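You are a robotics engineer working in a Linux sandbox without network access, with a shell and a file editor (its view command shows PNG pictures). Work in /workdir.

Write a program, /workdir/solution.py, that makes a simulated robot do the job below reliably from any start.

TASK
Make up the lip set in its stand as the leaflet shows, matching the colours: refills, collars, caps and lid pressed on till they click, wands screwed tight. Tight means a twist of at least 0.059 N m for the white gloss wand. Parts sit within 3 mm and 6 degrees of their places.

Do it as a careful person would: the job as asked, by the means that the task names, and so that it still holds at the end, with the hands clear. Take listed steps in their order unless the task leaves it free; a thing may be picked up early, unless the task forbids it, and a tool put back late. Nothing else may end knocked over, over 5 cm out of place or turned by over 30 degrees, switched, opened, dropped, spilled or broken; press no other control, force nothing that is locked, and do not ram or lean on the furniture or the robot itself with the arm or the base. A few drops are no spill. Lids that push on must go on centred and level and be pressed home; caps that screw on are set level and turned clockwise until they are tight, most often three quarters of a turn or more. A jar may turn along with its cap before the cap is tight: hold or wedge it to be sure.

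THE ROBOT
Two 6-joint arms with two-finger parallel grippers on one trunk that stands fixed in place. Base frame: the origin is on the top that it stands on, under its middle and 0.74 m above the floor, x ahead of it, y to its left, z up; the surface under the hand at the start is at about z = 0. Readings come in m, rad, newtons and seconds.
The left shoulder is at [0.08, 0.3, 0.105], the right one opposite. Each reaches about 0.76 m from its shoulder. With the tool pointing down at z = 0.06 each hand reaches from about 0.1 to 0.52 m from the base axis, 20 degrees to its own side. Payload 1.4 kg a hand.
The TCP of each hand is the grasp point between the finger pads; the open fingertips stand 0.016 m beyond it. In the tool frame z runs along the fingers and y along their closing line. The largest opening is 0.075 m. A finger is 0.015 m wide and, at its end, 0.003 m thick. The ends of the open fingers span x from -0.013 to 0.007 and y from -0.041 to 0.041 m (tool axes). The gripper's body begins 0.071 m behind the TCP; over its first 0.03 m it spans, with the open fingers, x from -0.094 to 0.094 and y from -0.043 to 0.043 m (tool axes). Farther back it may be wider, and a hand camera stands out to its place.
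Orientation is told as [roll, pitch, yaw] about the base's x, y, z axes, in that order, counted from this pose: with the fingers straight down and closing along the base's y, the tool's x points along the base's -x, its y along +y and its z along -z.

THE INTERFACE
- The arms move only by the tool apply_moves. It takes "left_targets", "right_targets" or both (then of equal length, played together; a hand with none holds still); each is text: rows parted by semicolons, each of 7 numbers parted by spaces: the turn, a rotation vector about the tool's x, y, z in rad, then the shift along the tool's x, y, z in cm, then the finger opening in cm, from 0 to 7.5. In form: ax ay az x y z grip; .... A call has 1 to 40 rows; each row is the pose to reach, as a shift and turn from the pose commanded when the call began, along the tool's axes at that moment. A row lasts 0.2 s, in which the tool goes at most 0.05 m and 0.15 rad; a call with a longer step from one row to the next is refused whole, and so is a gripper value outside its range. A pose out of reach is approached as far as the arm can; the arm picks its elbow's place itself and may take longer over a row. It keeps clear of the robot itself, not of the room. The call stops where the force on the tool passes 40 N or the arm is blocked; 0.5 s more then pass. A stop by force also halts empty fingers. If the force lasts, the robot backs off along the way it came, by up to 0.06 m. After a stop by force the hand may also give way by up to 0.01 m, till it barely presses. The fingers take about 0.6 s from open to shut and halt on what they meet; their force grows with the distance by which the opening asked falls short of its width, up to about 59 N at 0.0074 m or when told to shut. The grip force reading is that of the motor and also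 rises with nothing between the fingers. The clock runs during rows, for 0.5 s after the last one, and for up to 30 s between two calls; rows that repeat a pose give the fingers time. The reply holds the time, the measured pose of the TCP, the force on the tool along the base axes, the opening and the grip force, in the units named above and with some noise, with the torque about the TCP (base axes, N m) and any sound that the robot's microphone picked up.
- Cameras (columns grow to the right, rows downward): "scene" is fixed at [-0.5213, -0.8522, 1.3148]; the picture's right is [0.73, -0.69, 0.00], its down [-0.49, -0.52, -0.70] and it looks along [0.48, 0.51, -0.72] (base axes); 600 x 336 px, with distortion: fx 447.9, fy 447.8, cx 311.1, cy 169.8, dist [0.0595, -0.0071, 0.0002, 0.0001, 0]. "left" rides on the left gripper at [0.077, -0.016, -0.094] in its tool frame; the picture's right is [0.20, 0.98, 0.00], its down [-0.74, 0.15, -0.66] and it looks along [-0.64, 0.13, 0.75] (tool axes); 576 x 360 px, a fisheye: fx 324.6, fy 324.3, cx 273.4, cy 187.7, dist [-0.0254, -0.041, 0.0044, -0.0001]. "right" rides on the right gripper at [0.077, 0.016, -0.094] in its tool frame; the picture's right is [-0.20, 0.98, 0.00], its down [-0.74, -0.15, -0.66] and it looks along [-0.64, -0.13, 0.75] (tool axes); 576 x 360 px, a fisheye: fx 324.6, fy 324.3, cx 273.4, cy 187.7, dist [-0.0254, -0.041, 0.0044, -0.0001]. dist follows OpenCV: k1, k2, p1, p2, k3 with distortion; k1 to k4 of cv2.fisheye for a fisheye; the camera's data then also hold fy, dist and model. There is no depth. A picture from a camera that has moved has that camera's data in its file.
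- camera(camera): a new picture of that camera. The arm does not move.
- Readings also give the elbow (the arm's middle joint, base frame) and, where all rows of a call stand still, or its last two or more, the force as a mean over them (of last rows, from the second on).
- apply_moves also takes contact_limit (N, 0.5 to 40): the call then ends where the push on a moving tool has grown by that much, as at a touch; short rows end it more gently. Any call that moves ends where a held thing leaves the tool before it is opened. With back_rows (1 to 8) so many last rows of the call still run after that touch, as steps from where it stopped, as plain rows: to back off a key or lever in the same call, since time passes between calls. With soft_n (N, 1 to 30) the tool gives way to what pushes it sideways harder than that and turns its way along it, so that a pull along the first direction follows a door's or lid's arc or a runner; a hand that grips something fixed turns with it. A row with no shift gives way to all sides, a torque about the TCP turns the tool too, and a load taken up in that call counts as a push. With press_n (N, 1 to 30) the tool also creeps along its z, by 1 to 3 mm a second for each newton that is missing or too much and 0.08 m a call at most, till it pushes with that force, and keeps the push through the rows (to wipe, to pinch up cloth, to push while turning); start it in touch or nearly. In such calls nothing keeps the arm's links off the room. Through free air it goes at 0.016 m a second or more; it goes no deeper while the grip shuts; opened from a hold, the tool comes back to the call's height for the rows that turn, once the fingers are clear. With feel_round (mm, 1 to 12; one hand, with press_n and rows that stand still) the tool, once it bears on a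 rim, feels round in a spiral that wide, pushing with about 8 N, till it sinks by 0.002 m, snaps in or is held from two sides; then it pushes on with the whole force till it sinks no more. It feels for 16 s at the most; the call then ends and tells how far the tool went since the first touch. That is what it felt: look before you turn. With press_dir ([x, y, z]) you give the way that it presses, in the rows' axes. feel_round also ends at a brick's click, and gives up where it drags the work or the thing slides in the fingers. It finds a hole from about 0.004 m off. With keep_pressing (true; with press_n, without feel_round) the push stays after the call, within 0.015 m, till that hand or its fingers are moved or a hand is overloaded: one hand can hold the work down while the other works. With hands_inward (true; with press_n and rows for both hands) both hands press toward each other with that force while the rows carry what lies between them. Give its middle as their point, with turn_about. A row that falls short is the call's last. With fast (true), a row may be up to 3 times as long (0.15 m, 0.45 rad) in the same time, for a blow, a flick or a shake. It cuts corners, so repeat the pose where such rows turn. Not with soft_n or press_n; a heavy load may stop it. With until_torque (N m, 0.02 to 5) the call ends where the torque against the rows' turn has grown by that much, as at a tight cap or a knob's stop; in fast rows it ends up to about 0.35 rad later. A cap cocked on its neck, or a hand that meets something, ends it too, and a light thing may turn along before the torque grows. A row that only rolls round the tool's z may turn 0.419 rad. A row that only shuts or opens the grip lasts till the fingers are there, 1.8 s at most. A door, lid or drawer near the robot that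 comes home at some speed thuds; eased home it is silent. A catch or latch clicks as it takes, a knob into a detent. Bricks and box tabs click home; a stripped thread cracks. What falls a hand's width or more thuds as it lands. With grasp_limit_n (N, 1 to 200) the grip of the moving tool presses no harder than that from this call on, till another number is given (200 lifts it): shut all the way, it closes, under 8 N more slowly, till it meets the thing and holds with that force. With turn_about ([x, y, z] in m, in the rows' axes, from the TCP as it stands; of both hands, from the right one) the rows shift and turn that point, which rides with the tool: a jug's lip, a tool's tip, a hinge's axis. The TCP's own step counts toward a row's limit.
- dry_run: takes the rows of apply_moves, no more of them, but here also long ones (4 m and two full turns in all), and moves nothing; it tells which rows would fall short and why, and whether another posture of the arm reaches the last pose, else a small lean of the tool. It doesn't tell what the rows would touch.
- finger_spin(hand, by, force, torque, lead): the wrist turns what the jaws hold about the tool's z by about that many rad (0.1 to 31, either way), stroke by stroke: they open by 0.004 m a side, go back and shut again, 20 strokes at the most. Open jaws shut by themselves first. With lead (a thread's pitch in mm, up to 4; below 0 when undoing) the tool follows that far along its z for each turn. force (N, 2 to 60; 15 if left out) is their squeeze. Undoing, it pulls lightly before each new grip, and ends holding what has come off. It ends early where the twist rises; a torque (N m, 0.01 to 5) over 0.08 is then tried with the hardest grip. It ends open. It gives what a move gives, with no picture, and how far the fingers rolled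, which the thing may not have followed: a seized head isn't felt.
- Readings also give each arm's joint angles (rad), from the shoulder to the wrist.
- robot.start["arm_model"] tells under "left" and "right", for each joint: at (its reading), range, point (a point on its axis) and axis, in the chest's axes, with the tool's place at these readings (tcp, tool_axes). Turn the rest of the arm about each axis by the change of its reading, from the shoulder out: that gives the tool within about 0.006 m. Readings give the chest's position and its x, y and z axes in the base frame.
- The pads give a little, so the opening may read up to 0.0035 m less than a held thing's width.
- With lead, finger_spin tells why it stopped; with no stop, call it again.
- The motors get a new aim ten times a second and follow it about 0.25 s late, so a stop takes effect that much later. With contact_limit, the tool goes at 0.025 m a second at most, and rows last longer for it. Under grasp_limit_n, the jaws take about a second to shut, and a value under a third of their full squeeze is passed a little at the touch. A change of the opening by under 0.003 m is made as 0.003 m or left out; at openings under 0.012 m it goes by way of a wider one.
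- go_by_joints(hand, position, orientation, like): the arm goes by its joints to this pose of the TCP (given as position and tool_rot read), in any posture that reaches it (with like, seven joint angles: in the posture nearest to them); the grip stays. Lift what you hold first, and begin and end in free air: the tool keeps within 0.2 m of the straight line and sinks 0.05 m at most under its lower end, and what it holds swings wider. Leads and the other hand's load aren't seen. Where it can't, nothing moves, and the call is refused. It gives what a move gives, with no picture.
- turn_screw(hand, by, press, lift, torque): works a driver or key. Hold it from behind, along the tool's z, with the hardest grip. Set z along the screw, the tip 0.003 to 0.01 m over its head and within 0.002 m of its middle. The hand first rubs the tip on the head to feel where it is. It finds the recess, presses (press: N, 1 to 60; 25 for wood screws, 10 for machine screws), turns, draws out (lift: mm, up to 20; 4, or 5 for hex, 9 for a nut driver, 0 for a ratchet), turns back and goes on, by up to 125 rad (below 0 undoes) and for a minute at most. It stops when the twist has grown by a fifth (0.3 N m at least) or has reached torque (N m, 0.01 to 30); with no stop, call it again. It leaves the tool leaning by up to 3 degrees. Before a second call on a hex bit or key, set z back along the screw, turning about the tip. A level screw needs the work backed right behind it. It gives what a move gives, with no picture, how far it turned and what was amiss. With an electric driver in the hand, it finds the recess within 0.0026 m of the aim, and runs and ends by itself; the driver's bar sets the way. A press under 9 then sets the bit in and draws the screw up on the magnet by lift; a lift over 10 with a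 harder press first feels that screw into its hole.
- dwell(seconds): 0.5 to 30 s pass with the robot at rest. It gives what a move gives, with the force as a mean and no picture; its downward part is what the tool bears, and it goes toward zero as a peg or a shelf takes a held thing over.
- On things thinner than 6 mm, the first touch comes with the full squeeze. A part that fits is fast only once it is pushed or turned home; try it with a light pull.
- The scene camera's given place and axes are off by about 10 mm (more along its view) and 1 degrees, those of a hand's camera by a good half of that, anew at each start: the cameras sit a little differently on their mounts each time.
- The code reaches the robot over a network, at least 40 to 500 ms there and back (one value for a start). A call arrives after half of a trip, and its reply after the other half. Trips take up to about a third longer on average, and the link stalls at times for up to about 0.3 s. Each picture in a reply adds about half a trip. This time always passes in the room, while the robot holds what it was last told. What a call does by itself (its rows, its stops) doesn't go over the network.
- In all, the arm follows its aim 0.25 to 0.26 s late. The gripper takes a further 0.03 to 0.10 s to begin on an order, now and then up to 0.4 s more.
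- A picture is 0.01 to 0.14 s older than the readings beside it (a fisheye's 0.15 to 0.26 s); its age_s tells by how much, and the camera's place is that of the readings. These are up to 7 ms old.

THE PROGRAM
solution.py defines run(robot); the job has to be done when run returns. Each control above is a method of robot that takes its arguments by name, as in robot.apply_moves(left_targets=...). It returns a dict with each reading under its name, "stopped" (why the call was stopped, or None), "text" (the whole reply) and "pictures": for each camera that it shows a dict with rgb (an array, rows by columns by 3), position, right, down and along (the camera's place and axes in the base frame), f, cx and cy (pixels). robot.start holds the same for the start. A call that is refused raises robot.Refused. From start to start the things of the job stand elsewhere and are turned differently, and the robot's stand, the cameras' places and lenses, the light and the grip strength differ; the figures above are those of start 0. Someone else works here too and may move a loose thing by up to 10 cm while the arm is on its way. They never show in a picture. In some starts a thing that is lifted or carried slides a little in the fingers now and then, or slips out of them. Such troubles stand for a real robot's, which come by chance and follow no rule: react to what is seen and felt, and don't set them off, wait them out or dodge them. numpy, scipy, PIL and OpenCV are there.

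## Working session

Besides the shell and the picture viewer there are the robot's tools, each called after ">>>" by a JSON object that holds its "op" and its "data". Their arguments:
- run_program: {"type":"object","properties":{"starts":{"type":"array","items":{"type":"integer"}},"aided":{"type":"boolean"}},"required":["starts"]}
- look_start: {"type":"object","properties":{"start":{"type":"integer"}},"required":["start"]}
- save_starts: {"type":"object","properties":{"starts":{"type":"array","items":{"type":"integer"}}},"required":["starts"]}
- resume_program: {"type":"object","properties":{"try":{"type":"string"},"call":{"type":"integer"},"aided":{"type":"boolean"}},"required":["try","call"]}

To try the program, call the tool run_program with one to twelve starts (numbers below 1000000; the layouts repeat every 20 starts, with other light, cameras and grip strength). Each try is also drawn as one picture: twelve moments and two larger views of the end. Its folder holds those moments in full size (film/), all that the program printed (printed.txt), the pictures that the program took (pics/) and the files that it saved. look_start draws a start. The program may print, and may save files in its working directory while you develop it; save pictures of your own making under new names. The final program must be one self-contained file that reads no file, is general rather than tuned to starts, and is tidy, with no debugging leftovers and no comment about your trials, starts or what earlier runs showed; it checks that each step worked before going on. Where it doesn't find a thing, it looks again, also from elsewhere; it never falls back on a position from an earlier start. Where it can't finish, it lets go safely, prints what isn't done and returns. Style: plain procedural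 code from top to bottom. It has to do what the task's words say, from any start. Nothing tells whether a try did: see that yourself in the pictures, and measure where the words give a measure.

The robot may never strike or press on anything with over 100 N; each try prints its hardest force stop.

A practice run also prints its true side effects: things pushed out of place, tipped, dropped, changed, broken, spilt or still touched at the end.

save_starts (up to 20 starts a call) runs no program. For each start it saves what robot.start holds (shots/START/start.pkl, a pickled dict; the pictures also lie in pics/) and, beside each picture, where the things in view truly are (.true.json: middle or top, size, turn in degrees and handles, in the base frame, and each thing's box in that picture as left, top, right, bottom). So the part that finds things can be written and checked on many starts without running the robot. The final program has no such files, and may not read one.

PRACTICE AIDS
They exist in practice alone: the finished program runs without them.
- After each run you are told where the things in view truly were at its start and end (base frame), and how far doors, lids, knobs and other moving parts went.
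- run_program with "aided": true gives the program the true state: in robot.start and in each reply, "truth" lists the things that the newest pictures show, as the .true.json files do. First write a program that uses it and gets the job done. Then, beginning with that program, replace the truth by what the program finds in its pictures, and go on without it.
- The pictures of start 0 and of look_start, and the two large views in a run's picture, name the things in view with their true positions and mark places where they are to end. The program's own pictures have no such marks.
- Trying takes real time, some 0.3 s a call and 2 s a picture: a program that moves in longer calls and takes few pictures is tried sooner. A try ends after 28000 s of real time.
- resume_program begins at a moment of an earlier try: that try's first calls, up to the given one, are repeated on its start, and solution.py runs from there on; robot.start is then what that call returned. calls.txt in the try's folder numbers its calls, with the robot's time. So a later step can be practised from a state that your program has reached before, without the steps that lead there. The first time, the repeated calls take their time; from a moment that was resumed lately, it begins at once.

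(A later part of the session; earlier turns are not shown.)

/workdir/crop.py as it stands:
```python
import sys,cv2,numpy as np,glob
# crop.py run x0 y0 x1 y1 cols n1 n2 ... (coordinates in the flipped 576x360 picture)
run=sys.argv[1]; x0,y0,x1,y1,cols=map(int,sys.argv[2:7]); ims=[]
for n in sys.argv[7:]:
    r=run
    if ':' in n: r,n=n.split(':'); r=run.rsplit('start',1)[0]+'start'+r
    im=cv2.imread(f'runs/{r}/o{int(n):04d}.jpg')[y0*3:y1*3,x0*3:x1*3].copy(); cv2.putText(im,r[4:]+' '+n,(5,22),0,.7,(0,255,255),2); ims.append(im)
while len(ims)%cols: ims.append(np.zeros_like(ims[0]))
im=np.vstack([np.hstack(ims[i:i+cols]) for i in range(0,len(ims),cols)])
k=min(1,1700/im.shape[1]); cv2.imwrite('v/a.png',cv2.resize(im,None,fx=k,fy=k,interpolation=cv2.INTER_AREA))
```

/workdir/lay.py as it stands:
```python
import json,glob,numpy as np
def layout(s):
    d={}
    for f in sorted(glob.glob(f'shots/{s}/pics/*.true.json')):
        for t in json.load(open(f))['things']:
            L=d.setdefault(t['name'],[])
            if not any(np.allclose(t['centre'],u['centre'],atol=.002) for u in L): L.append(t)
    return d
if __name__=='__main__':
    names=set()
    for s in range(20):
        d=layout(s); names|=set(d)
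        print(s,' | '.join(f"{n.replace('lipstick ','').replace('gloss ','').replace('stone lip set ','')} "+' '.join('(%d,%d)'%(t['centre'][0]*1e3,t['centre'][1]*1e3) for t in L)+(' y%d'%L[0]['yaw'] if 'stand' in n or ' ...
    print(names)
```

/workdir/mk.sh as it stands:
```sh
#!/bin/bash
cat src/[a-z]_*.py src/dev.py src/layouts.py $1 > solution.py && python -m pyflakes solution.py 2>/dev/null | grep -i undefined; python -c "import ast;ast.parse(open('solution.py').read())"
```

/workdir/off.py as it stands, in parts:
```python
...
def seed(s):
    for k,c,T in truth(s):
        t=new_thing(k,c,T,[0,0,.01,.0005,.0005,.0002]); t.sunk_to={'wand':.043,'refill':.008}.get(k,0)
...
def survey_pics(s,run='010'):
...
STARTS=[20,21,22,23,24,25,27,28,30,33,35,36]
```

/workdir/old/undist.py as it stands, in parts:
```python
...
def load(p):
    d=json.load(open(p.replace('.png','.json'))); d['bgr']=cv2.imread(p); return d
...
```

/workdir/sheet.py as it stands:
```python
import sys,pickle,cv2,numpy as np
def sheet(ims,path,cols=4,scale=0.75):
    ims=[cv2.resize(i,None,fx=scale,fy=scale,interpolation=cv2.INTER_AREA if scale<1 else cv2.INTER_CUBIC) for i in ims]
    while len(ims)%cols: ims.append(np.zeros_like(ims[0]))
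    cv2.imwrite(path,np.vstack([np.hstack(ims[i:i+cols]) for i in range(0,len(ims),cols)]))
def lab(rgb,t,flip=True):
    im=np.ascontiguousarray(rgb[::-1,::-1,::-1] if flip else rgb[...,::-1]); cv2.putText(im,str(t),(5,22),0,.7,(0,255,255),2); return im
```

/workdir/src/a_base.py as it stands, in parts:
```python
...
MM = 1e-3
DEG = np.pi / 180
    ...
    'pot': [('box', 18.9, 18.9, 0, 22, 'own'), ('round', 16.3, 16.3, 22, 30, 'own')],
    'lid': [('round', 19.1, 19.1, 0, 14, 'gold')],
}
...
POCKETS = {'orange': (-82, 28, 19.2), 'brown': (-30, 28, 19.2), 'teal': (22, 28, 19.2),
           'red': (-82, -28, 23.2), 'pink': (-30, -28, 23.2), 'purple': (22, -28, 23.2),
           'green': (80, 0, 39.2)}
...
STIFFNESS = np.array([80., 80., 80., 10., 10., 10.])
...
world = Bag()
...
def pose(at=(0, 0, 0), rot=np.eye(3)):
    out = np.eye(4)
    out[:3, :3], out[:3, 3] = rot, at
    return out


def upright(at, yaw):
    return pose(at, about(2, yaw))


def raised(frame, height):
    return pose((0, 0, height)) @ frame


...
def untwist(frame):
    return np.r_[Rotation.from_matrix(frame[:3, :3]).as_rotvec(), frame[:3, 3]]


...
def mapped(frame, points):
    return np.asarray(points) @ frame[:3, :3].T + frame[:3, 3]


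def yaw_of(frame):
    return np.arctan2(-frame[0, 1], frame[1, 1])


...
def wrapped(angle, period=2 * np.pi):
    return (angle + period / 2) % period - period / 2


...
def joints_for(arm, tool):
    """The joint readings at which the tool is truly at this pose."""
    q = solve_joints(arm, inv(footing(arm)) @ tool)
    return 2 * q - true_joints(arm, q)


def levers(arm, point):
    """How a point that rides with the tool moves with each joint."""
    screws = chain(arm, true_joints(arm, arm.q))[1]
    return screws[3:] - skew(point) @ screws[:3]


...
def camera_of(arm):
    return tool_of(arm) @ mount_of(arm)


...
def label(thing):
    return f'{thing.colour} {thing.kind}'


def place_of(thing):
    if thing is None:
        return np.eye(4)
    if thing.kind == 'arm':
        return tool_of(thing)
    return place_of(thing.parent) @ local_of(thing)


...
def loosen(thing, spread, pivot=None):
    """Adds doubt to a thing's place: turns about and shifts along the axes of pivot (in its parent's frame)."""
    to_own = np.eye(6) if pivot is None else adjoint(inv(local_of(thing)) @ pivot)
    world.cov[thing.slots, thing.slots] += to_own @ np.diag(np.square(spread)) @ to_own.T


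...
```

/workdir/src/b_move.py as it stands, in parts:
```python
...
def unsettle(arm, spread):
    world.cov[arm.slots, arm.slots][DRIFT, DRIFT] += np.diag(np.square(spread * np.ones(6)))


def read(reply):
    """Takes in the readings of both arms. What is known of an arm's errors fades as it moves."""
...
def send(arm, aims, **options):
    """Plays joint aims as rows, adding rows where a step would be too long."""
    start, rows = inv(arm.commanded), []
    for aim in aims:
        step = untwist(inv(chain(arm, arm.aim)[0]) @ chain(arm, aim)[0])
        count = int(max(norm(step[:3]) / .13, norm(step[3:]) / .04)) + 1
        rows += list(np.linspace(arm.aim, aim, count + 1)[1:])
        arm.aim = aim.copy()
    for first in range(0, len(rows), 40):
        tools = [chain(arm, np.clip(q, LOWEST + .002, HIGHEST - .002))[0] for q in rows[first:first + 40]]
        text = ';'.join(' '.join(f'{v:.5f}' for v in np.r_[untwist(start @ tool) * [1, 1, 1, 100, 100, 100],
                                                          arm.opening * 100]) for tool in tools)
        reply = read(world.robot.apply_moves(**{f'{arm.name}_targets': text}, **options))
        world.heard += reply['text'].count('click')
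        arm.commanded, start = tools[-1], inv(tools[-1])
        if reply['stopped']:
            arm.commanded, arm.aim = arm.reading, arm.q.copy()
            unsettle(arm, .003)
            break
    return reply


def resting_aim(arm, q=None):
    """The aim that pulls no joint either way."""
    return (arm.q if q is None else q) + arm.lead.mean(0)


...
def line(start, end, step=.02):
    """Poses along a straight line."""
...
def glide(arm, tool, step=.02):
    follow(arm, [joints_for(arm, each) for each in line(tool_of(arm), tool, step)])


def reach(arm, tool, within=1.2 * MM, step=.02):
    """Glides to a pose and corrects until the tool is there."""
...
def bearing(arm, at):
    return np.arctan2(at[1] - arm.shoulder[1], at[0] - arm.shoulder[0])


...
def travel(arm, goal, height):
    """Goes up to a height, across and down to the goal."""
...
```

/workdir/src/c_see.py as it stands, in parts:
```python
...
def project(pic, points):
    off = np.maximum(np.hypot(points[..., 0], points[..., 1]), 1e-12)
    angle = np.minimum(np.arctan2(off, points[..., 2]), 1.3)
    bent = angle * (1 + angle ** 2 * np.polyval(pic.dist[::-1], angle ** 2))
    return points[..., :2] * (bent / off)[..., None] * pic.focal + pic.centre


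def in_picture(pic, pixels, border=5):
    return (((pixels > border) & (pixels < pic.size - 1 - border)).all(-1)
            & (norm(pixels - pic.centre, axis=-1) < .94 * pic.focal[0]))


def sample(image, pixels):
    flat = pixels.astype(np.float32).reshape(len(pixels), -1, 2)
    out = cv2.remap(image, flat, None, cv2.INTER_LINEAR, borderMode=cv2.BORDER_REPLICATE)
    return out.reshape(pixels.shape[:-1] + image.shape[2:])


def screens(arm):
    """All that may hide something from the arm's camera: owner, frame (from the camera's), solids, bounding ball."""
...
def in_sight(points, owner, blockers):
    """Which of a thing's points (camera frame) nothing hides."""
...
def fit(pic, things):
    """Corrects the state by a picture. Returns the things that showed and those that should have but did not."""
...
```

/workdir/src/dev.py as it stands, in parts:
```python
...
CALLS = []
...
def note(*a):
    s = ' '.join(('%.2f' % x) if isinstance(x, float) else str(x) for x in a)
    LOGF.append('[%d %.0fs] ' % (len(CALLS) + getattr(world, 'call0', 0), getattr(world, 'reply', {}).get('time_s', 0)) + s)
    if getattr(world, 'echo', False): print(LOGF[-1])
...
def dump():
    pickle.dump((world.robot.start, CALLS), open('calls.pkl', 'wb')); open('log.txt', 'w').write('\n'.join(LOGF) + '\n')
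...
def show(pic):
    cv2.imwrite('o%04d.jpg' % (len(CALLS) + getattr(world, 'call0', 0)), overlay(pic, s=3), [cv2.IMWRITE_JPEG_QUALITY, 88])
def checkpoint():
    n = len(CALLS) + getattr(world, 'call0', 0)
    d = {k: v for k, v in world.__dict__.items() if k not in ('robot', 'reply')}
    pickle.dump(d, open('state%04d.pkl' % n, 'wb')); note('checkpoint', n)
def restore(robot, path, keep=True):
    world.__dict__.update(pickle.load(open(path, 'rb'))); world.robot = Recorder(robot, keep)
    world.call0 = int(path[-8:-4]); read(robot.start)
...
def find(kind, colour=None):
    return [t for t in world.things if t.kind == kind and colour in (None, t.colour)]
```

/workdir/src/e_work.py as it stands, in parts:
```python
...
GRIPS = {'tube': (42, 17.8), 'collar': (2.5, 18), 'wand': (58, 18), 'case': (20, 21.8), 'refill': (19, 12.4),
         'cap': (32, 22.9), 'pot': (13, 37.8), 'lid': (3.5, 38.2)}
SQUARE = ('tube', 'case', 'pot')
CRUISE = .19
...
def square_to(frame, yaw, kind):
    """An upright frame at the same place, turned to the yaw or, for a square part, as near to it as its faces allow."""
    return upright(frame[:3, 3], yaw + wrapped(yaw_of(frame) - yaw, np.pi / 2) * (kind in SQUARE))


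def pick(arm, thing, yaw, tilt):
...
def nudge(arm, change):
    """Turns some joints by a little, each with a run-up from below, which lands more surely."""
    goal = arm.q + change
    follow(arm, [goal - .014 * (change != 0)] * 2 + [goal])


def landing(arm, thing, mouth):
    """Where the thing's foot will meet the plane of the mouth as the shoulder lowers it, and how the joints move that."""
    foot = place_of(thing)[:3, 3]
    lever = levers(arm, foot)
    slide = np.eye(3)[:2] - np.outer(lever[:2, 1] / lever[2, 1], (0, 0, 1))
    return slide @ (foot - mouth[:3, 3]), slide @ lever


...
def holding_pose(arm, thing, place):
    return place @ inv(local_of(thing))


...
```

```bash
cd /workdir && awk '/==== gold collar/,0' runs/013_start0/log.txt | grep -v aimed | head -9 | cut -c1-150;  awk '/==== gold collar/,0' runs/013_start3/log.txt | grep -v aimed | head -24 | cut -c1-150; awk '/ENTERED pink refill/,/====/' runs/013_start11/log.txt | cut -c1-130; awk '/ENTERED pink refill/,/====/' runs/013_start16/log.txt | cut -c1-130 | tail -14
```

```text
[51 86s] ==== gold collar tilt 9.11
[53 94s] pick gold collar h 15.50 miss [ 0.92  0.49 -6.91 -1.08 -2.06  0.97] sup 0.011003075
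[55 96s] pick gold collar h 6.00 miss [-0.3  -9.95  0.66 -1.7  -1.16 -1.48] sup 0.03712601
[59 102s] pick gold collar h 0.00 miss [-2.44  2.   -0.55  0.01  0.23  0.63] sup 0.030973764
[60 105s] closed gap 0.00 force 0.00 None
[62 107s] in hand [ 0. -0.  0. -0.  0.  0.] sup 0.012429948 gap 0.00
[84 151s]  hover [ 7.34 -2.1   0.19  0.3  -0.02  4.62] land [ 0.1  -0.02] sup 0.09 0.69
[86 154s] lowered 1.16 -> [ 7.27  7.25 -0.13  0.29 -0.14  1.38] F [-0.8, -1.1, 1.6]
[86 154s] touched [ 7.29  7.24 -0.13  0.38 -0.14  0.01]
[59 88s] ==== gold collar tilt 12.26
[61 96s] pick gold collar h 15.50 miss [14.69 13.83 -2.51 -2.16 -2.39  2.71] sup 0.88235295
[63 98s] pick gold collar h 6.00 miss [  2.49 -10.51  -2.54  -3.36  -0.49  -2.9 ] sup 0.74107784
[66 101s] pick gold collar h 0.00 miss [-0.55  4.89  1.93  0.64 -0.27 -0.27] sup 0.8088235
[67 103s] closed gap 16.90 force 22.50 None
[69 105s] in hand [  1.17 -26.35   0.05   0.44  -0.08   0.07] sup 0.70454466 gap 16.90
[90 142s]  hover [ 4.58 11.06 -2.59  0.35 -0.04  4.7 ] land [ 0.17 -0.03] sup 0.39 0.53
[92 145s] lowered 0.37 -> [ 5.71 24.59 -2.51 -0.45 -0.22 -0.21] F [-2.4, -3.7, 1.2]
[92 145s] touched [ 5.77 24.51 -2.49 -0.47 -0.23 -0.  ]
[123 196s]  hover [10.67 -2.87 -2.23 -0.41 -0.09  4.97] land [-0.6  -0.09] sup 0.41 0.60
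[125 199s] lowered 0.29 -> [ 9.97 11.54 -2.76 -0.66 -0.07 -0.13] F [-2.6, -3.3, 1.1]
[125 199s] touched [ 8.87 12.46 -2.78 -0.83 -0.04 -0.01]
[150 240s]  hover [10.57  5.18 -1.39  0.37  0.1   1.76] land [0.29 0.1 ] sup 0.41 0.75
[152 242s] lowered 0.25 -> [ 7.71  9.95 -4.03  0.11 -0.79 -0.16] F [-4.5, -4.4, 0.2]
[152 242s] touched [ 8.04 12.36 -4.04 -0.15 -1.06 -0.02]
[178 285s]  hover [10.19  1.99 -1.66 -0.28  0.07  5.86] land [-0.49  0.07] sup 0.42 0.65
[180 288s] lowered 0.77 -> [ 8.62 17.66 -3.12 -0.65 -0.18  0.03] F [-3.2, -4.0, 1.6]
[180 288s] touched [ 7.06 20.41 -3.14 -0.6  -0.24 -0.  ]
[191 304s]  hover [ 9.02  8.61 -2.26  0.06  0.45  2.84] land [-0.07  0.45] sup 0.51 0.68
[193 307s] lowered 0.25 -> [ 8.05 17.8  -2.53 -0.03  0.4  -0.14] F [-4.1, -6.6, 0.8]
[193 307s] touched [ 7.31 21.43 -2.49 -0.27  0.36 -0.02]
[217 347s]  hover [ 2.31  9.87 -3.16  0.36 -0.44  6.55] land [ 0.12 -0.44] sup 0.67 0.65
[219 350s] lowered 0.52 -> [ 2.88 28.23 -3.2   0.13 -0.29 -0.43] F [0.1, -0.3, 1.8]
[219 350s] touched [ 1.58 29.66 -3.22 -0.08 -0.23 -0.03]
[158 247s] ENTERED pink refill 2
[158 247s] checkpoint 158
[159 248s]    sink F 0 depth 8.78 off [ 0.6   8.02 -0.31  0.05 -0.25] F [3.4, -3.6, 6.8] None  
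[160 249s]    sink F 0 depth 8.95 off [ 0.66  3.01 -0.37  0.15 -0.04] F [4.0, -4.1, 8.3] None  
[161 250s]    sink F 3 depth 9.23 off [-0.27 -2.03  0.45  0.17  0.07] F [1.8, -2.4, 10.1] None  
[162 251s]    sink F 6 depth 9.62 off [ 1.77 -4.01 -0.35  0.15 -0.21] F [-0.6, 0.4, 10.6] None  
[163 252s]    sink F 9 depth 10.93 off [-0.22 -4.03 -0.58 -0.01 -0.69] F [2.1, -2.9, 14.3] None  
[164 253s]    sink F 9 depth 11.03 off [-0.23 -4.02 -0.58  0.07 -0.48] F [2.5, -2.8, 15.3] None  
[165 254s]    sink F 12 depth 11.43 off [-2.24 -4.04 -0.81 -0.01 -0.47] F [-0.8, 0.3, 16.2] None  
[166 255s]    sink F 15 depth 11.94 off [-2.22 -4.02 -2.81 -0.1  -1.39] F [0.1, -0.6, 18.4] None  
[167 256s]    sink F 18 depth 16.16 off [-0.28  0.03 -2.55 -0.41 -1.7 ] F [-1.8, 2.1, 19.1] None  
[168 257s]    sink F 18 depth 18.47 off [-0.28  0.05 -2.55  0.06 -1.76] F [0.6, 0.4, 20.6] None  
[169 258s]    sink F 18 depth 19.37 off [-0.31  1.06 -2.54 -0.47 -1.67] F [0.6, 0.2, 23.8] None  
[170 259s]    sink F 21 depth 20.76 off [-2.4   3.04 -0.74 -1.89 -0.91] F [1.1, -1.6, 26.6] None  
[171 260s]    sink F 21 depth 20.95 off [-0.39  3.05 -0.53 -1.89 -0.98] F [-0.7, -0.3, 26.4] None  
[172 261s]    sink F 24 depth 23.67 off [-1.47  7.12 -2.59 -2.62 -1.27] F [0.5, -0.5, 29.5] None  
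[173 262s]    sink F 24 depth 24.56 off [-1.44  5.07 -0.62 -2.63 -1.18] F [0.7, -1.3, 29.2] None  
[174 263s]    sink F 27 depth 25.07 off [-2.46  7.1  -2.7  -2.78 -1.71] F [-1.5, 0.8, 32.1] None  
[175 264s]    sink F 30 depth 25.47 off [-2.48  7.11 -2.71 -3.   -1.49] F [-0.9, -0.1, 34.9] None  
[177 266s] seated [  -0.25    6.22 -737.06   -0.17   -0.1   -16.81] gap 11.60
[180 269s] left [   6.4    28.81 -738.48    0.35   -0.12  -13.26] 0.81
[180 269s] checkpoint 180
[180 269s] ==== gold cap tilt 8.63
[83 138s]    sink F 15 depth 18.09 off [-7.27 -3.57 -0.58 -0.14 -1.59] F [0.5, -0.3, 20.2] None  
[84 139s]    sink F 15 depth 18.98 off [-7.26 -3.61 -0.57 -0.07 -1.66] F [0.9, -0.4, 20.3] None  
[85 140s]    sink F 18 depth 20.86 off [-9.34 -3.68  0.21 -0.   -1.56] F [-0.7, 0.4, 22.4] None  
[86 141s]    sink F 18 depth 21.22 off [-9.32 -1.69  0.24 -0.36 -1.56] F [-0.8, 1.8, 23.7] None  
[87 142s]    sink F 21 depth 22.99 off [-11.19   3.29  -0.89  -1.95  -2.45] F [0.2, -1.4, 25.7] None  
[88 144s]    sink F 21 depth 23.74 off [-11.42   5.24  -0.89  -2.24  -1.74] F [1.5, -0.7, 27.1] None  
[89 145s]    sink F 24 depth 26.30 off [-13.02  12.26   0.03  -2.57  -2.8 ] F [0.7, -0.2, 28.5] None  
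[90 146s]    sink F 24 depth 26.60 off [-13.05  12.24   0.03  -2.5   -2.74] F [-0.1, -0.6, 29.9] None  
[91 147s]    sink F 27 depth 27.16 off [-13.31   8.14  -1.03  -2.7   -2.43] F [0.6, -1.4, 33.7] None  
[92 148s]    sink F 30 depth 27.51 off [-15.23  10.18  -1.19  -2.84  -2.99] F [0.8, -1.6, 36.7] None  
[94 150s] seated [  9.62   4.19 632.23  -0.37   0.46 -18.67] gap 11.50
[97 154s] left [ 34.23 -11.08 631.53  -1.85  -1.21 -22.5 ] 0.44
[97 154s] checkpoint 97
[97 154s] ==== gold cap tilt 7.72
```

```bash
cd /workdir && python - <<'E'
import pickle,collections
for s in (0,3,11,16,2,19):
    st,C=pickle.load(open(f'runs/013_start{s}/calls.pkl','rb'))
    for i,(n,k,r) in enumerate(C):
        x=[l for l in r['text'].split('\n') if not l.startswith(('left','right','chest','time')) and n!='camera']
        if x: print(s,i+1,x)
print([k for k in C[-1][2]])
E
awk '/ENTERED gold lid/,0' runs/013_start2/log.txt | cut -c1-130 | head -24; python crop.py 013_start3 220 120 380 290 4 63 69 90 92 16:149 16:173 2:619 2:642
```

```text
11 163 ['heard: snap']
16 79 ['heard: snap']
16 171 ['stops so far: 1, the hardest at 41 N', 'stopped in row 2 (left hand): the force on the tool passed its limit at 41 N (the readings are from after the stop); the commanded pose is now the measured one']
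16 172 ['stops so far: 1, the hardest at 41 N']
16 174 ['stops so far: 1, the hardest at 41 N']
16 175 ['stops so far: 1, the hardest at 41 N']
2 624 ['heard: snap']
2 637 ['stops so far: 1', 'stopped in row 2 (left hand): the arm was blocked; the commanded pose is now the measured one']
2 638 ['stops so far: 1']
2 640 ['stops so far: 1']
2 641 ['stops so far: 1']
['stopped', 'text', 'time_s', 'left_position', 'left_tool_rot', 'left_ft_force', 'left_mean force', 'left_moment', 'left_finger_gap', 'left_grip_force', 'left_joint angles', 'left_elbow', 'right_position', 'right_tool_rot', 'right_ft_force', 'right_mean force', 'right_moment', 'right_finger_gap', 'right_grip_force', 'right_joint angles', 'right_elbow', "left joints allow a turn about the tool's z of", 'chest position', 'chest axes', 'truth', 'pictures']
[619 996s] ENTERED gold lid 13
[619 996s] checkpoint 619
[620 997s]    sink F 0 depth 9.26 off [-3.92 -4.59  1.27  3.34 -0.3 ] F [6.8, -5.8, 5.2] None  
[621 998s]    sink F 0 depth 9.72 off [-3.88 -9.65  1.22  3.68 -0.37] F [5.3, -5.3, 6.5] None  
[622 999s]    sink F 3 depth 10.80 off [ -3.88 -12.68  -0.82   4.15  -0.96] F [5.1, -5.2, 8.0] None  
[623 1000s]    sink F 3 depth 11.07 off [ -4.78 -16.73  -1.28   4.39  -1.13] F [3.9, -3.2, 7.9] None  
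[624 1001s]    sink F 6 depth 12.85 off [ -5.71 -16.79   0.29   3.81  -0.31] F [4.9, -4.3, 11.7] None  
[625 1002s]    sink F 6 depth 13.14 off [ -5.69 -18.81   0.27   4.    -0.46] F [3.9, -2.9, 12.0] None  
[626 1004s]    sink F 9 depth 13.74 off [ -5.73 -18.8   -1.73   3.9   -0.95] F [1.5, -1.4, 13.7] None  
[627 1004s]    sink F 12 depth 14.36 off [ -5.71 -14.81  -1.66   3.47  -1.62] F [1.3, -0.8, 16.8] None  
[628 1006s]    sink F 15 depth 15.71 off [ -7.6  -18.9   -2.57   2.84  -1.13] F [0.0, 1.1, 17.3] None  
[629 1007s]    sink F 15 depth 15.81 off [ -7.62 -16.92  -2.54   2.79  -1.12] F [-1.3, 0.5, 16.7] None  
[630 1008s]    sink F 18 depth 18.55 off [-7.64 -9.88 -3.43  0.69 -2.1 ] F [1.3, -1.1, 23.6] None  
[631 1009s]    sink F 18 depth 18.33 off [ -7.59 -13.9   -4.48   1.33  -2.71] F [-2.8, 3.1, 22.4] None  
[632 1010s]    sink F 21 depth 20.78 off [-9.55 -3.9  -5.18 -0.28 -2.73] F [-2.4, 2.4, 23.0] None  
[633 1011s]    sink F 21 depth 21.99 off [-9.53 -2.92 -3.16 -0.36 -2.34] F [-2.4, 1.1, 24.0] None  
[634 1012s]    sink F 21 depth 22.80 off [-9.52 -0.92 -3.12 -0.44 -2.75] F [-0.4, 0.8, 24.2] None  
[635 1013s]    sink F 24 depth 25.43 off [-9.6   4.08 -3.05 -1.05 -2.34] F [-0.3, 0.5, 27.9] None  
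[636 1014s]    sink F 24 depth 25.83 off [-9.61  4.08 -3.05 -0.97 -2.27] F [0.6, -0.5, 28.1] None  
[637 1015s]    sink F 27 depth 14.31 off [ -7.29 -36.25   1.24   5.08  -1.38] F [-0.6, 1.0, 4.2] stopped in row 2 (left hand): the
[639 1016s] seated [ -46.04  -15.84 -558.01    2.95   -1.6   -13.49] gap 38.80
[642 1020s] left [ -28.73  -21.85 -555.23    3.81   -1.53   -9.55] 0.65
[642 1020s] checkpoint 642
```

View /workdir/v/a.png

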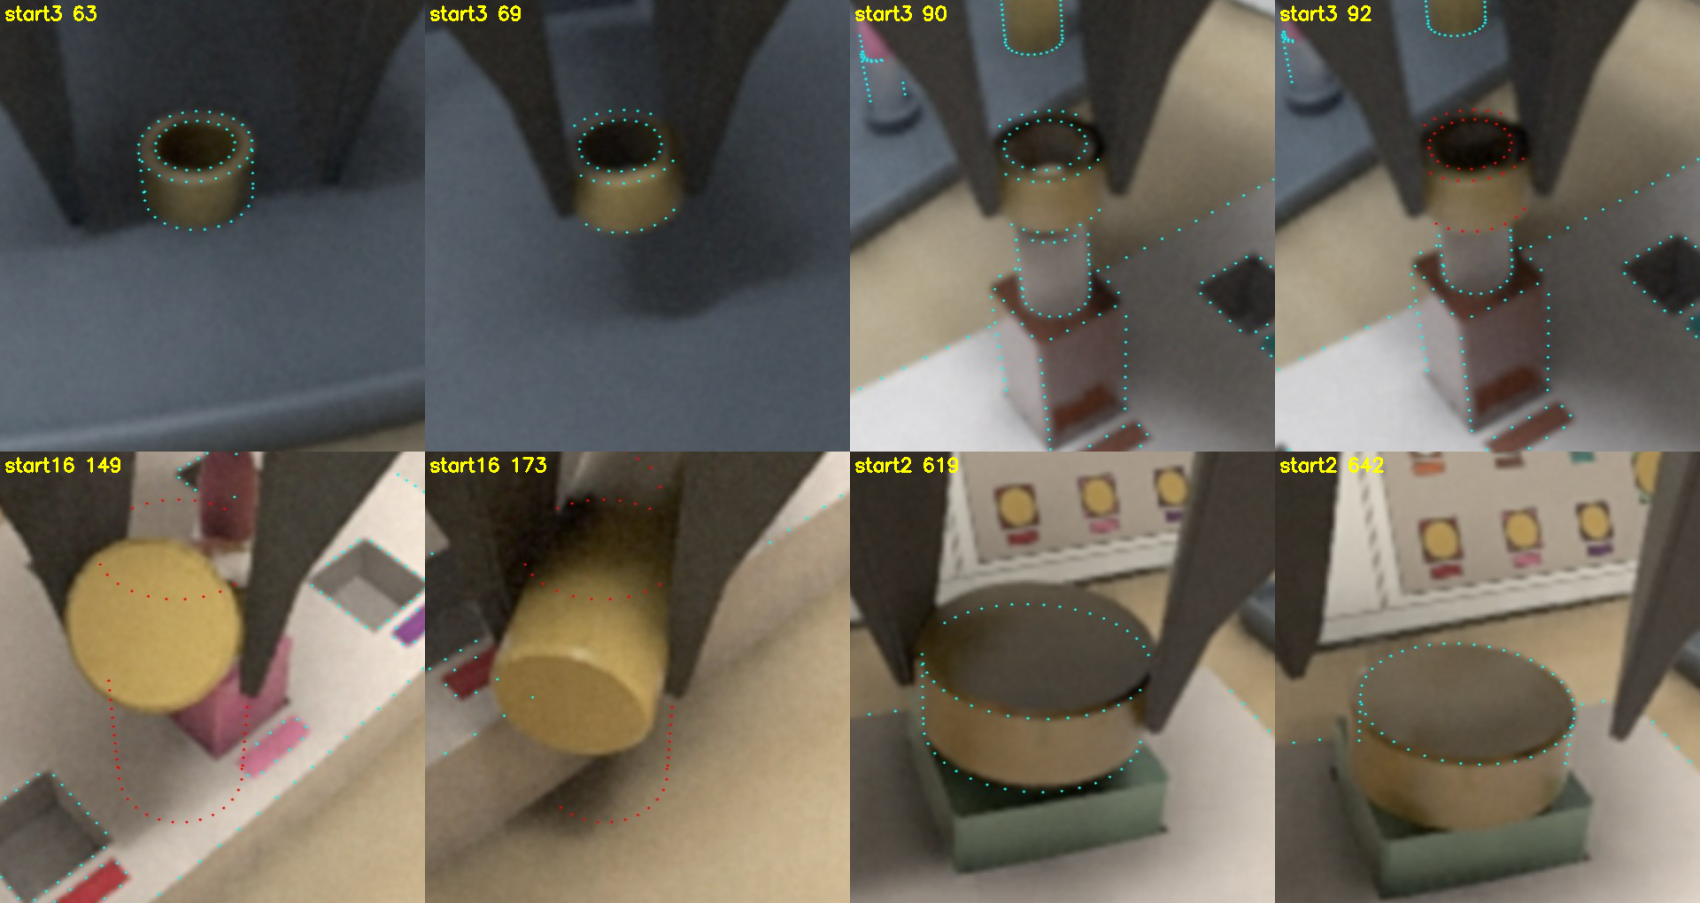

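```bash
cd /workdir && python - <<'E'
import pickle,collections
seen={}
for s in (0,3,11,16,2,19):
    st,C=pickle.load(open(f'runs/013_start{s}/calls.pkl','rb'))
    for i,(n,k,r) in enumerate(C):
        for t in r.get('truth') or []:
            seen.setdefault(t['name'],t)
for n,t in seen.items(): print({k:v for k,v in t.items() if k not in('box','yaw','tilt')})
def tr(s,name,lo,hi,near=None):
    st,C=pickle.load(open(f'runs/013_start{s}/calls.pkl','rb')); out=[]
    for i,(n,k,r) in enumerate(C[lo:hi],lo):
        if n=='camera':
            L=[t for t in r['truth'] if name[0] in t['name'] and t['centre'][2]>.03]; M=[t for t in r['truth'] if name[1] in t['name']]
            if L and M: out.append('%d:%s t%d'%(i+1,[round((a-b)*1e3) for a,b in zip(L[0]['centre'],M[0]['centre'])],L[0]['tilt']))
    print(s,name,' '.join(out))
tr(3,('collar','brown'),70,362)
tr(2,('lid','pot'),250,642)
E
```

```text
{'name': 'stone lip set stand', 'centre': [0.313, -0.052, 0.015], 'size': [0.22, 0.11, 0.03], 'foot_top_z': [0.0, 0.03]}
{'name': 'red lipstick case', 'centre': [0.275, 0.141, 0.026], 'size': [0.022, 0.022, 0.042], 'foot_top_z': [0.005, 0.047]}
{'name': 'pink lipstick case', 'centre': [0.271, 0.265, 0.026], 'size': [0.022, 0.022, 0.042], 'foot_top_z': [0.005, 0.047]}
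{'name': 'purple lipstick case', 'centre': [0.273, 0.203, 0.026], 'size': [0.022, 0.022, 0.042], 'foot_top_z': [0.005, 0.047]}
{'name': 'orange gloss tube', 'centre': [0.334, -0.303, 0.044], 'size': [0.018, 0.018, 0.078], 'foot_top_z': [0.005, 0.083]}
{'name': 'brown gloss tube', 'centre': [0.339, -0.365, 0.044], 'size': [0.018, 0.018, 0.078], 'foot_top_z': [0.005, 0.083]}
{'name': 'teal gloss tube', 'centre': [0.328, -0.241, 0.044], 'size': [0.018, 0.018, 0.078], 'foot_top_z': [0.005, 0.083]}
{'name': 'green balm pot', 'centre': [0.294, 0.322, 0.02], 'size': [0.038, 0.038, 0.03], 'foot_top_z': [0.005, 0.035]}
{'name': 'red lipstick refill', 'centre': [0.343, 0.205, 0.029], 'size': [0.013, 0.013, 0.048], 'foot_top_z': [0.005, 0.053]}
{'name': 'gold lipstick cap', 'centre': [0.411, 0.269, 0.032], 'size': [0.023, 0.023, 0.053], 'foot_top_z': [0.005, 0.058]}
{'name': 'pink lipstick refill', 'centre': [0.345, 0.143, 0.029], 'size': [0.013, 0.013, 0.048], 'foot_top_z': [0.005, 0.053]}
{'name': 'purple lipstick refill', 'centre': [0.341, 0.267, 0.029], 'size': [0.013, 0.013, 0.048], 'foot_top_z': [0.005, 0.053]}
{'name': 'gold gloss collar', 'centre': [0.259, -0.247, 0.01], 'size': [0.018, 0.018, 0.01], 'foot_top_z': [0.005, 0.015]}
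{'name': 'white gloss wand', 'centre': [0.4, -0.235, 0.05], 'size': [0.018, 0.018, 0.078], 'foot_top_z': [0.011, 0.089]}
3 ('collar', 'brown') 
2 ('lid', 'pot') 
```

```bash
cd /workdir && sed -i "s/'lid': \[('round', 19.1, 19.1, 0, 14/'lid': [('round', 19.9, 19.9, 0, 14/" src/a_base.py && sed -i "s/count('click')/count('snap')/" src/b_move.py && sed -i "s/'lid': (3.5, 38.2)/'lid': (3.5, 39.8)/" src/e_work.py && cat > src/f_enter.py <<'E'


def leaning(frame, low, angle):
    """A frame tipped about its origin so that its side toward low sinks."""
    return pose(frame[:3, 3], Rotation.from_rotvec(np.cross((0, 0, angle), low)).as_matrix() @ frame[:3, :3])


def pushing_aim(arm, q, way, lever, force):
    """The aim that takes the joints to q, each going its way, while the tool pushes with a force."""
    return q + arm.lead.mean(0) + way * (arm.lead[1] - arm.lead[0]) / 2 + lever.T @ force / STIFFNESS


def slip_in(arm, thing, mouth, low, sweep, radius, angle, P):
    foot = place_of(thing)[:3, 3]
    lever, q = levers(arm, foot), arm.q.copy()
    down = np.array([0, 0, -1.])
    drop = foot[2] - mouth[2, 3]
    sinking = np.eye(6)[1] / -lever[2, 1]
    sliding = np.zeros(6)
    sliding[[1, 3, 4]] = np.linalg.solve(lever[:, [1, 3, 4]], sweep)
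    aims = [pushing_aim(arm, q + sinking * drop * k, np.sign(sinking), lever, 0 * down) for k in np.linspace(0, 1, 4)]
    q = q + sinking * (drop + P.deep)
    aims += [pushing_aim(arm, q, np.sign(sinking), lever, P.press * k * down) for k in (.3, .6, 1, 1)]
    send(arm, aims)
    rel = lambda: untwist(inv(mouth) @ place_of(thing)) * 1e3
    note('   down', rel(), world.reply[f'{arm.name}_ft_force'])
    way = np.clip(sliding * .2 * 3, -1, 1); way[1] = 1
    aims = [pushing_aim(arm, q + sliding * P.slide * k, way, lever, P.press * down + P.side * k * sweep) for k in np.linspace(0, 1, 8)]
    send(arm, aims + aims[-1:])
    note('   slid', rel(), world.reply[f'{arm.name}_ft_force'])
    now = place_of(thing)
    path = [joints_for(arm, holding_pose(arm, thing, raised(leaning(pose(now[:3, 3], mouth[:3, :3]), low, angle * (1 - k)), -.004 * k))) for k in np.linspace(0, 1, 7)]
    way = np.clip((path[-1] - path[0]) / .01, -1, 1)
    aims = [pushing_aim(arm, q, way, lever, P.press2 * down + P.side * (1 - k * k) * sweep) for q, k in zip(path[1:], np.linspace(0, 1, 6))]
    send(arm, aims + aims[-1:])
    note('   righted', rel(), world.reply[f'{arm.name}_ft_force'])
E
cat >> src/dev.py <<'E'
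_look = look
def look(arm):
    if getattr(world, 'keep_states', True):
        n = len(CALLS) + getattr(world, 'call0', 0) + 1
        pickle.dump({k: v for k, v in world.__dict__.items() if k not in ('robot', 'reply')}, open('pre%04d.pkl' % n, 'wb'))
    return _look(arm)
E
cat > e10.py <<'E'
def pocket(colour): return pose((*np.array(POCKETS[colour][:2]) * MM, .03))
def trials(arm, thing, holder, mouth_on, radius, ring, angle, P, offsets):
    goal = place_of(holder) @ mouth_on
    yaw = bearing(arm, goal[:3, 3]); b = yaw
    if thing.kind in SQUARE:
        yaw = yaw_of(square_to(goal, yaw, 'tube')); b = yaw + np.pi / 4 * np.sign(wrapped(b - yaw))
    low = -np.array([np.cos(b), np.sin(b), 0]); sweep = -low if ring else low; side = np.cross((0, 0, 1), sweep)
    mouth = lambda: square_to(place_of(holder) @ mouth_on, yaw, thing.kind)
    travel(arm, holding_pose(arm, thing, raised(leaning(mouth(), low, angle), .02)), CRUISE); look(arm); wins = []
    for a, t in offsets:
        aside = pose(sweep * (a * MM - P.back) + side * t * MM)
        def hover(clear):
            lever = levers(arm, mouth()[:3, 3])[:, 1]
            return holding_pose(arm, thing, pose(lever * clear / lever[2]) @ aside @ leaning(mouth(), low, angle))
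        reach(arm, hover(.005), 1.5 * MM, .008); look(arm)
        miss, lever = landing(arm, thing, aside @ mouth())
        for _ in range(3):
            miss, lever = landing(arm, thing, aside @ mouth())
            if norm(miss) < .0006: break
            change = np.zeros(6); change[3:5] = np.linalg.solve(lever[:, 3:5], -miss); nudge(arm, change)
        miss = landing(arm, thing, mouth())[0]
        note('TRIAL along/side', float(miss @ sweep[:2] * 1e3), float(miss @ side[:2] * 1e3))
        slip_in(arm, thing, mouth(), low, sweep, radius, angle, P)
        send(arm, [resting_aim(arm)] * 2); unsettle(arm, np.array([3, 6, 6, 6, 4, 3]) * 1e-3)
        if holder.kind != 'stand': loosen(holder, [.02, .02, .02, .0003, .0003, 0])
        loosen(thing, [.003, .015, .003, .0003, .0001, .0003], pose((-.003, 0, .011)))
        show(look(arm)); rel = untwist(inv(mouth()) @ place_of(thing)) * 1e3
        wins.append(int(rel[5] < -2.5))
        note('   seen', rel, 'IN' if wins[-1] else 'OUT', float(thing.support), float(holder.support))
        glide(arm, holding_pose(arm, thing, raised(upright(place_of(thing)[:3, 3], yaw_of(mouth())), .008 - rel[5] * MM)), .004)
        unsettle(arm, np.array([3, 6, 6, 6, 4, 3]) * 1e-3)
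        if holder.kind != 'stand': loosen(holder, [.02, .02, .02, .0003, .0003, 0])
        look(arm)
    print(label(thing), vars(P), angle, wins)
OFFS = [(0, 0), (0, 1), (0, -1), (1, 0), (-1.2, .5), (0, 1.7), (-1, -1.5), (0, 0)]
def run(robot):
    try:
        restore(robot, '/workdir/runs/013_start3/state0059.pkl')
        left, arm = world.arms; tube = find('tube', 'brown')[0]; collar = find('collar')[1]
        pick(arm, collar, bearing(arm, place_of(collar)[:3, 3]), 12 * DEG); checkpoint()
        trials(arm, collar, tube, pose((0, 0, .078)), .006, True, .15, Bag(back=.0015, deep=.001, press=2., slide=.006, side=1.5, press2=2.), OFFS)
    except Exception: traceback.print_exc(); note(traceback.format_exc())
    finally: dump()
E
./mk.sh e10.py
```

```text
(no output)
```

>>> {"op": "resume_program", "data": {"try": "013_start3", "call": 59}}

```text
start 3: the program ran to its end; ended at 255 s after 110 calls; force stops 0; side effects: ls collar2 is still touched; picture: runs/014_start3/film.png
truly, at the start (base frame, m): stone lip set stand middle [0.309, 0.024, 0.015], turned -10.0 degrees; red lipstick case middle [0.264, 0.196, 0.026], turned 93.0 degrees; pink lipstick case middle [0.258, 0.32, 0.026], turned 93.0 degrees; purple lipstick case middle [0.261, 0.258, 0.026], turned 93.0 degrees; orange gloss tube middle [0.338, -0.267, 0.044], turned 83.0 degrees; brown gloss tube middle [0.33, -0.329, 0.044], turned 83.0 degrees; teal gloss tube middle [0.346, -0.206, 0.044], turned 83.0 degrees; green balm pot middle [0.281, 0.378, 0.02], turned 93.0 degrees; red lipstick refill middle [0.331, 0.261, 0.029], turned 93.0 degrees; gold lipstick cap middle [0.398, 0.326, 0.032], turned 93.0 degrees; pink lipstick refill middle [0.334, 0.199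, 0.029], turned 93.0 degrees; gold lipstick cap middle [0.401, 0.264, 0.032], turned 93.0 degrees; purple lipstick refill middle [0.328, 0.323, 0.029], turned 93.0 degrees; gold lipstick cap middle [0.404, 0.202, 0.032], turned 93.0 degrees; gold gloss collar middle [0.277, -0.197, 0.01], turned 83.0 degrees; white gloss wand middle [0.417, -0.215, 0.05], turned 83.0 degrees
truly, at the end (base frame, m): stone lip set stand middle [0.309, 0.024, 0.015], turned -10.0 degrees; red lipstick case middle [0.264, 0.196, 0.026], turned 93.0 degrees; pink lipstick case middle [0.258, 0.32, 0.026], turned 93.0 degrees; purple lipstick case middle [0.261, 0.258, 0.026], turned 93.0 degrees; orange gloss tube middle [0.338, -0.267, 0.044], turned 83.0 degrees; brown gloss tube middle [0.284, 0.056, 0.045], turned 170.0 degrees; teal gloss tube middle [0.346, -0.206, 0.044], turned 83.0 degrees; green balm pot middle [0.281, 0.378, 0.02], turned 93.0 degrees; red lipstick refill middle [0.331, 0.261, 0.029], turned 93.0 degrees; gold lipstick cap middle [0.398, 0.326, 0.032], turned 93.0 degrees; pink lipstick refill middle [0.334, 0.199, 0.029], turned 93.0 degrees; gold lipstick cap middle [0.401, 0.264, 0.032], turned 93.0 degrees; purple lipstick refill middle [0.328, 0.323, 0.029], turned 93.0 degrees; gold lipstick cap middle [0.404, 0.202, 0.032], turned 93.0 degrees; gold gloss collar middle [0.277, -0.197, 0.01], turned 83.0 degrees; white gloss wand middle [0.417, -0.215, 0.05], turned 83.0 degrees
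gold collar {'back': 0.0015, 'deep': 0.001, 'press': 2.0, 'slide': 0.006, 'side': 1.5, 'press2': 2.0} 0.15 [1, 1, 1, 1, 1, 0, 1, 1]
```

```bash
cd /workdir; cat runs/014*/log.txt | cut -c1-130
```

```text
[61 96s] pick gold collar h 15.50 miss [11.25 15.86 -1.11 -1.67 -2.04  2.9 ] sup 0.8931947
[63 98s] pick gold collar h 6.00 miss [-1.13 -7.74 -0.34 -2.43  0.02 -2.57] sup 0.9046616
[65 100s] pick gold collar h 0.00 miss [-1.77 -1.87 -0.76 -1.13 -0.03  0.1 ] sup 0.8163136
[66 102s] closed gap 16.90 force 23.50 None
[68 104s] in hand [-2.62  6.95  0.03  0.35  0.03  1.13] sup 0.57526845 gap 16.90
[68 104s] checkpoint 68
[75 120s] TRIAL along/side -1.54 -0.46
[76 122s]    down [  -6.76 -139.38    6.25   -1.55   -0.53   -0.89] [-2.1, -3.2, 2.4]
[77 125s]    slid [  -5.3  -158.5     5.04    4.16   -0.45   -0.35] [-4.2, -7.1, 1.9]
[78 127s]    righted [ -4.83  26.57   3.68  -0.81  -0.83 -10.66] [-4.7, -7.3, -3.4]
[80 128s]    seen [ -4.1   50.94   3.27   1.56   0.2  -10.89] IN 0.74 0.66
[88 139s] TRIAL along/side -1.09 1.29
[89 141s]    down [   8.06 -132.18    0.76   -1.38    1.56   -1.67] [-1.4, -3.2, 3.5]
[90 144s]    slid [   9.28 -151.33   -2.24    5.87    0.76   -4.14] [-2.2, -1.9, 2.2]
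[91 146s]    righted [  6.01  36.24   0.34  -1.41   1.2  -16.09] [-4.9, -8.1, -3.0]
[93 147s]    seen [  8.15  47.95  -0.29  -1.75   1.14 -15.59] IN 0.71 0.30
[100 156s] TRIAL along/side -1.27 -0.94
[101 158s]    down [  -1.31 -139.2     3.95   -1.4    -0.45   -1.96] [-0.5, -2.3, 3.0]
[102 160s]    slid [   0.16 -160.37    3.85    7.07   -0.47   -5.52] [-0.1, -1.5, 2.6]
[103 162s]    righted [  0.26  36.05   3.25  -0.01  -0.2  -17.91] [-4.2, -7.7, -3.0]
[105 164s]    seen [  0.6   35.26   2.49   2.08  -0.01 -17.41] IN 0.64 0.53
[115 178s] TRIAL along/side -2.07 -0.06
[116 180s]    down [  -3.62 -125.64   -0.11   -2.7    -0.08   -2.38] [-1.6, -2.3, 1.6]
[117 183s]    slid [  -4.21 -153.78   -0.76    6.79   -0.04   -4.44] [-2.1, -3.6, 2.2]
[118 185s]    righted [ -2.27  33.61  -0.2    0.02  -0.24 -15.8 ] [-5.6, -7.1, -3.0]
[120 186s]    seen [ -1.63  39.25  -0.33   1.37  -0.23 -15.16] IN 0.85 0.50
[127 195s] TRIAL along/side -2.67 0.79
[128 197s]    down [   2.01 -136.04    0.51   -3.07    0.22   -2.13] [-1.5, -1.3, 3.3]
[129 200s]    slid [   2.22 -166.22    0.34    6.53    0.8    -2.75] [-0.9, -2.2, 1.5]
[130 202s]    righted [  0.72  26.01   1.61   0.52   0.72 -12.23] [-6.4, -9.4, -3.3]
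[132 202s]    seen [  1.81  28.91   1.14   2.12  -0.1  -11.32] IN 0.96 0.62
[139 212s] TRIAL along/side -1.52 1.31
[140 214s]    down [  -1.71 -137.16   -2.12   -1.65    0.94   -1.97] [-1.7, -4.2, 2.4]
[141 216s]    slid [   0.51 -154.37   -4.91    2.87    0.64   -1.22] [-2.0, -3.4, 3.8]
[142 218s]    righted [-3.47  2.61 -1.25 -0.17  1.16 -1.57] [-5.5, -8.1, 0.0]
[144 219s]    seen [-0.19  4.31 -1.24 -1.43  1.21 -0.99] OUT 0.71 0.71
[152 230s] TRIAL along/side -2.55 -1.76
[153 232s]    down [  -9.98 -134.95    3.88   -3.11   -2.24   -2.14] [-1.0, -2.1, 2.5]
[154 235s]    slid [  -8.9  -168.21    0.85    7.94   -2.22   -3.71] [-1.3, -1.6, 2.8]
[155 237s]    righted [ -8.17  24.06   2.66   2.91  -2.43 -12.92] [-4.7, -7.0, -3.3]
[157 238s]    seen [ -8.07  22.47   3.22   2.96  -0.73 -12.8 ] IN 0.67 0.47
[162 244s] TRIAL along/side -1.43 -0.52
[163 247s]    down [   3.01 -137.77   -6.98   -1.81   -1.15   -2.47] [-2.9, -3.1, 2.5]
[164 249s]    slid [   4.23 -163.97   -6.88    8.     -0.64   -5.04] [-1.8, -2.6, 0.9]
[165 251s]    righted [  0.93  24.73  -4.87   3.28  -0.12 -12.94] [-5.3, -9.0, -3.5]
[167 252s]    seen [  3.98  28.04  -4.04   2.01  -0.75 -12.69] IN 0.64 0.48
```

```bash
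cd /workdir && cat > t4.py <<'E'
exec(open('off.py').read())
from sheet import *
ims=[]; ALL={}
X,Y=np.meshgrid(np.arange(.70,.12,-.002),np.arange(.6,-.6,-.002),indexing='ij'); P=np.stack([X,Y,0*X],-1).reshape(-1,3)
for s in STARTS:
    g=survey_pics(s); seed(s); best=np.full(len(P),-9.); out=np.zeros((len(P),3)); ALL[s]=[]
    for i,p in enumerate(g):
        fit(p,world.things); cam=camera_of(p.arm); c=mapped(inv(cam),P); uv=project(p,c)
        ALL[s].append((cam,Bag(**{k:v for k,v in vars(p).items() if k not in('sharp','wide','arm')})))
        ok=in_picture(p,uv)&in_sight(c,0,screens(p.arm)[:1]); q=np.where(ok,-norm(c,axis=1),-9)
        col=sample(p.rgb,uv.reshape(X.shape+(2,))).reshape(-1,3); m=q>best; out[m]=col[m]; best[m]=q[m]
    im=np.ascontiguousarray(out.reshape(X.shape+(3,))[...,::-1].astype(np.uint8))
    for t in world.things: x,y=place_of(t)[:2,3]; cv2.circle(im,(int((.6-y)/.002),int((.7-x)/.002)),2,(0,255,255),-1)
    for x in (.5,.6): cv2.line(im,(0,int((.7-x)/.002)),(600,int((.7-x)/.002)),(255,0,0),1)
    cv2.putText(im,str(s),(5,280),0,.7,(0,255,255),2); ims.append(im)
sheet(ims,'v/a.png',3,.95); pickle.dump(ALL,open('svy.pkl','wb'))
E
python t4.py
```

```text
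(no output)
```

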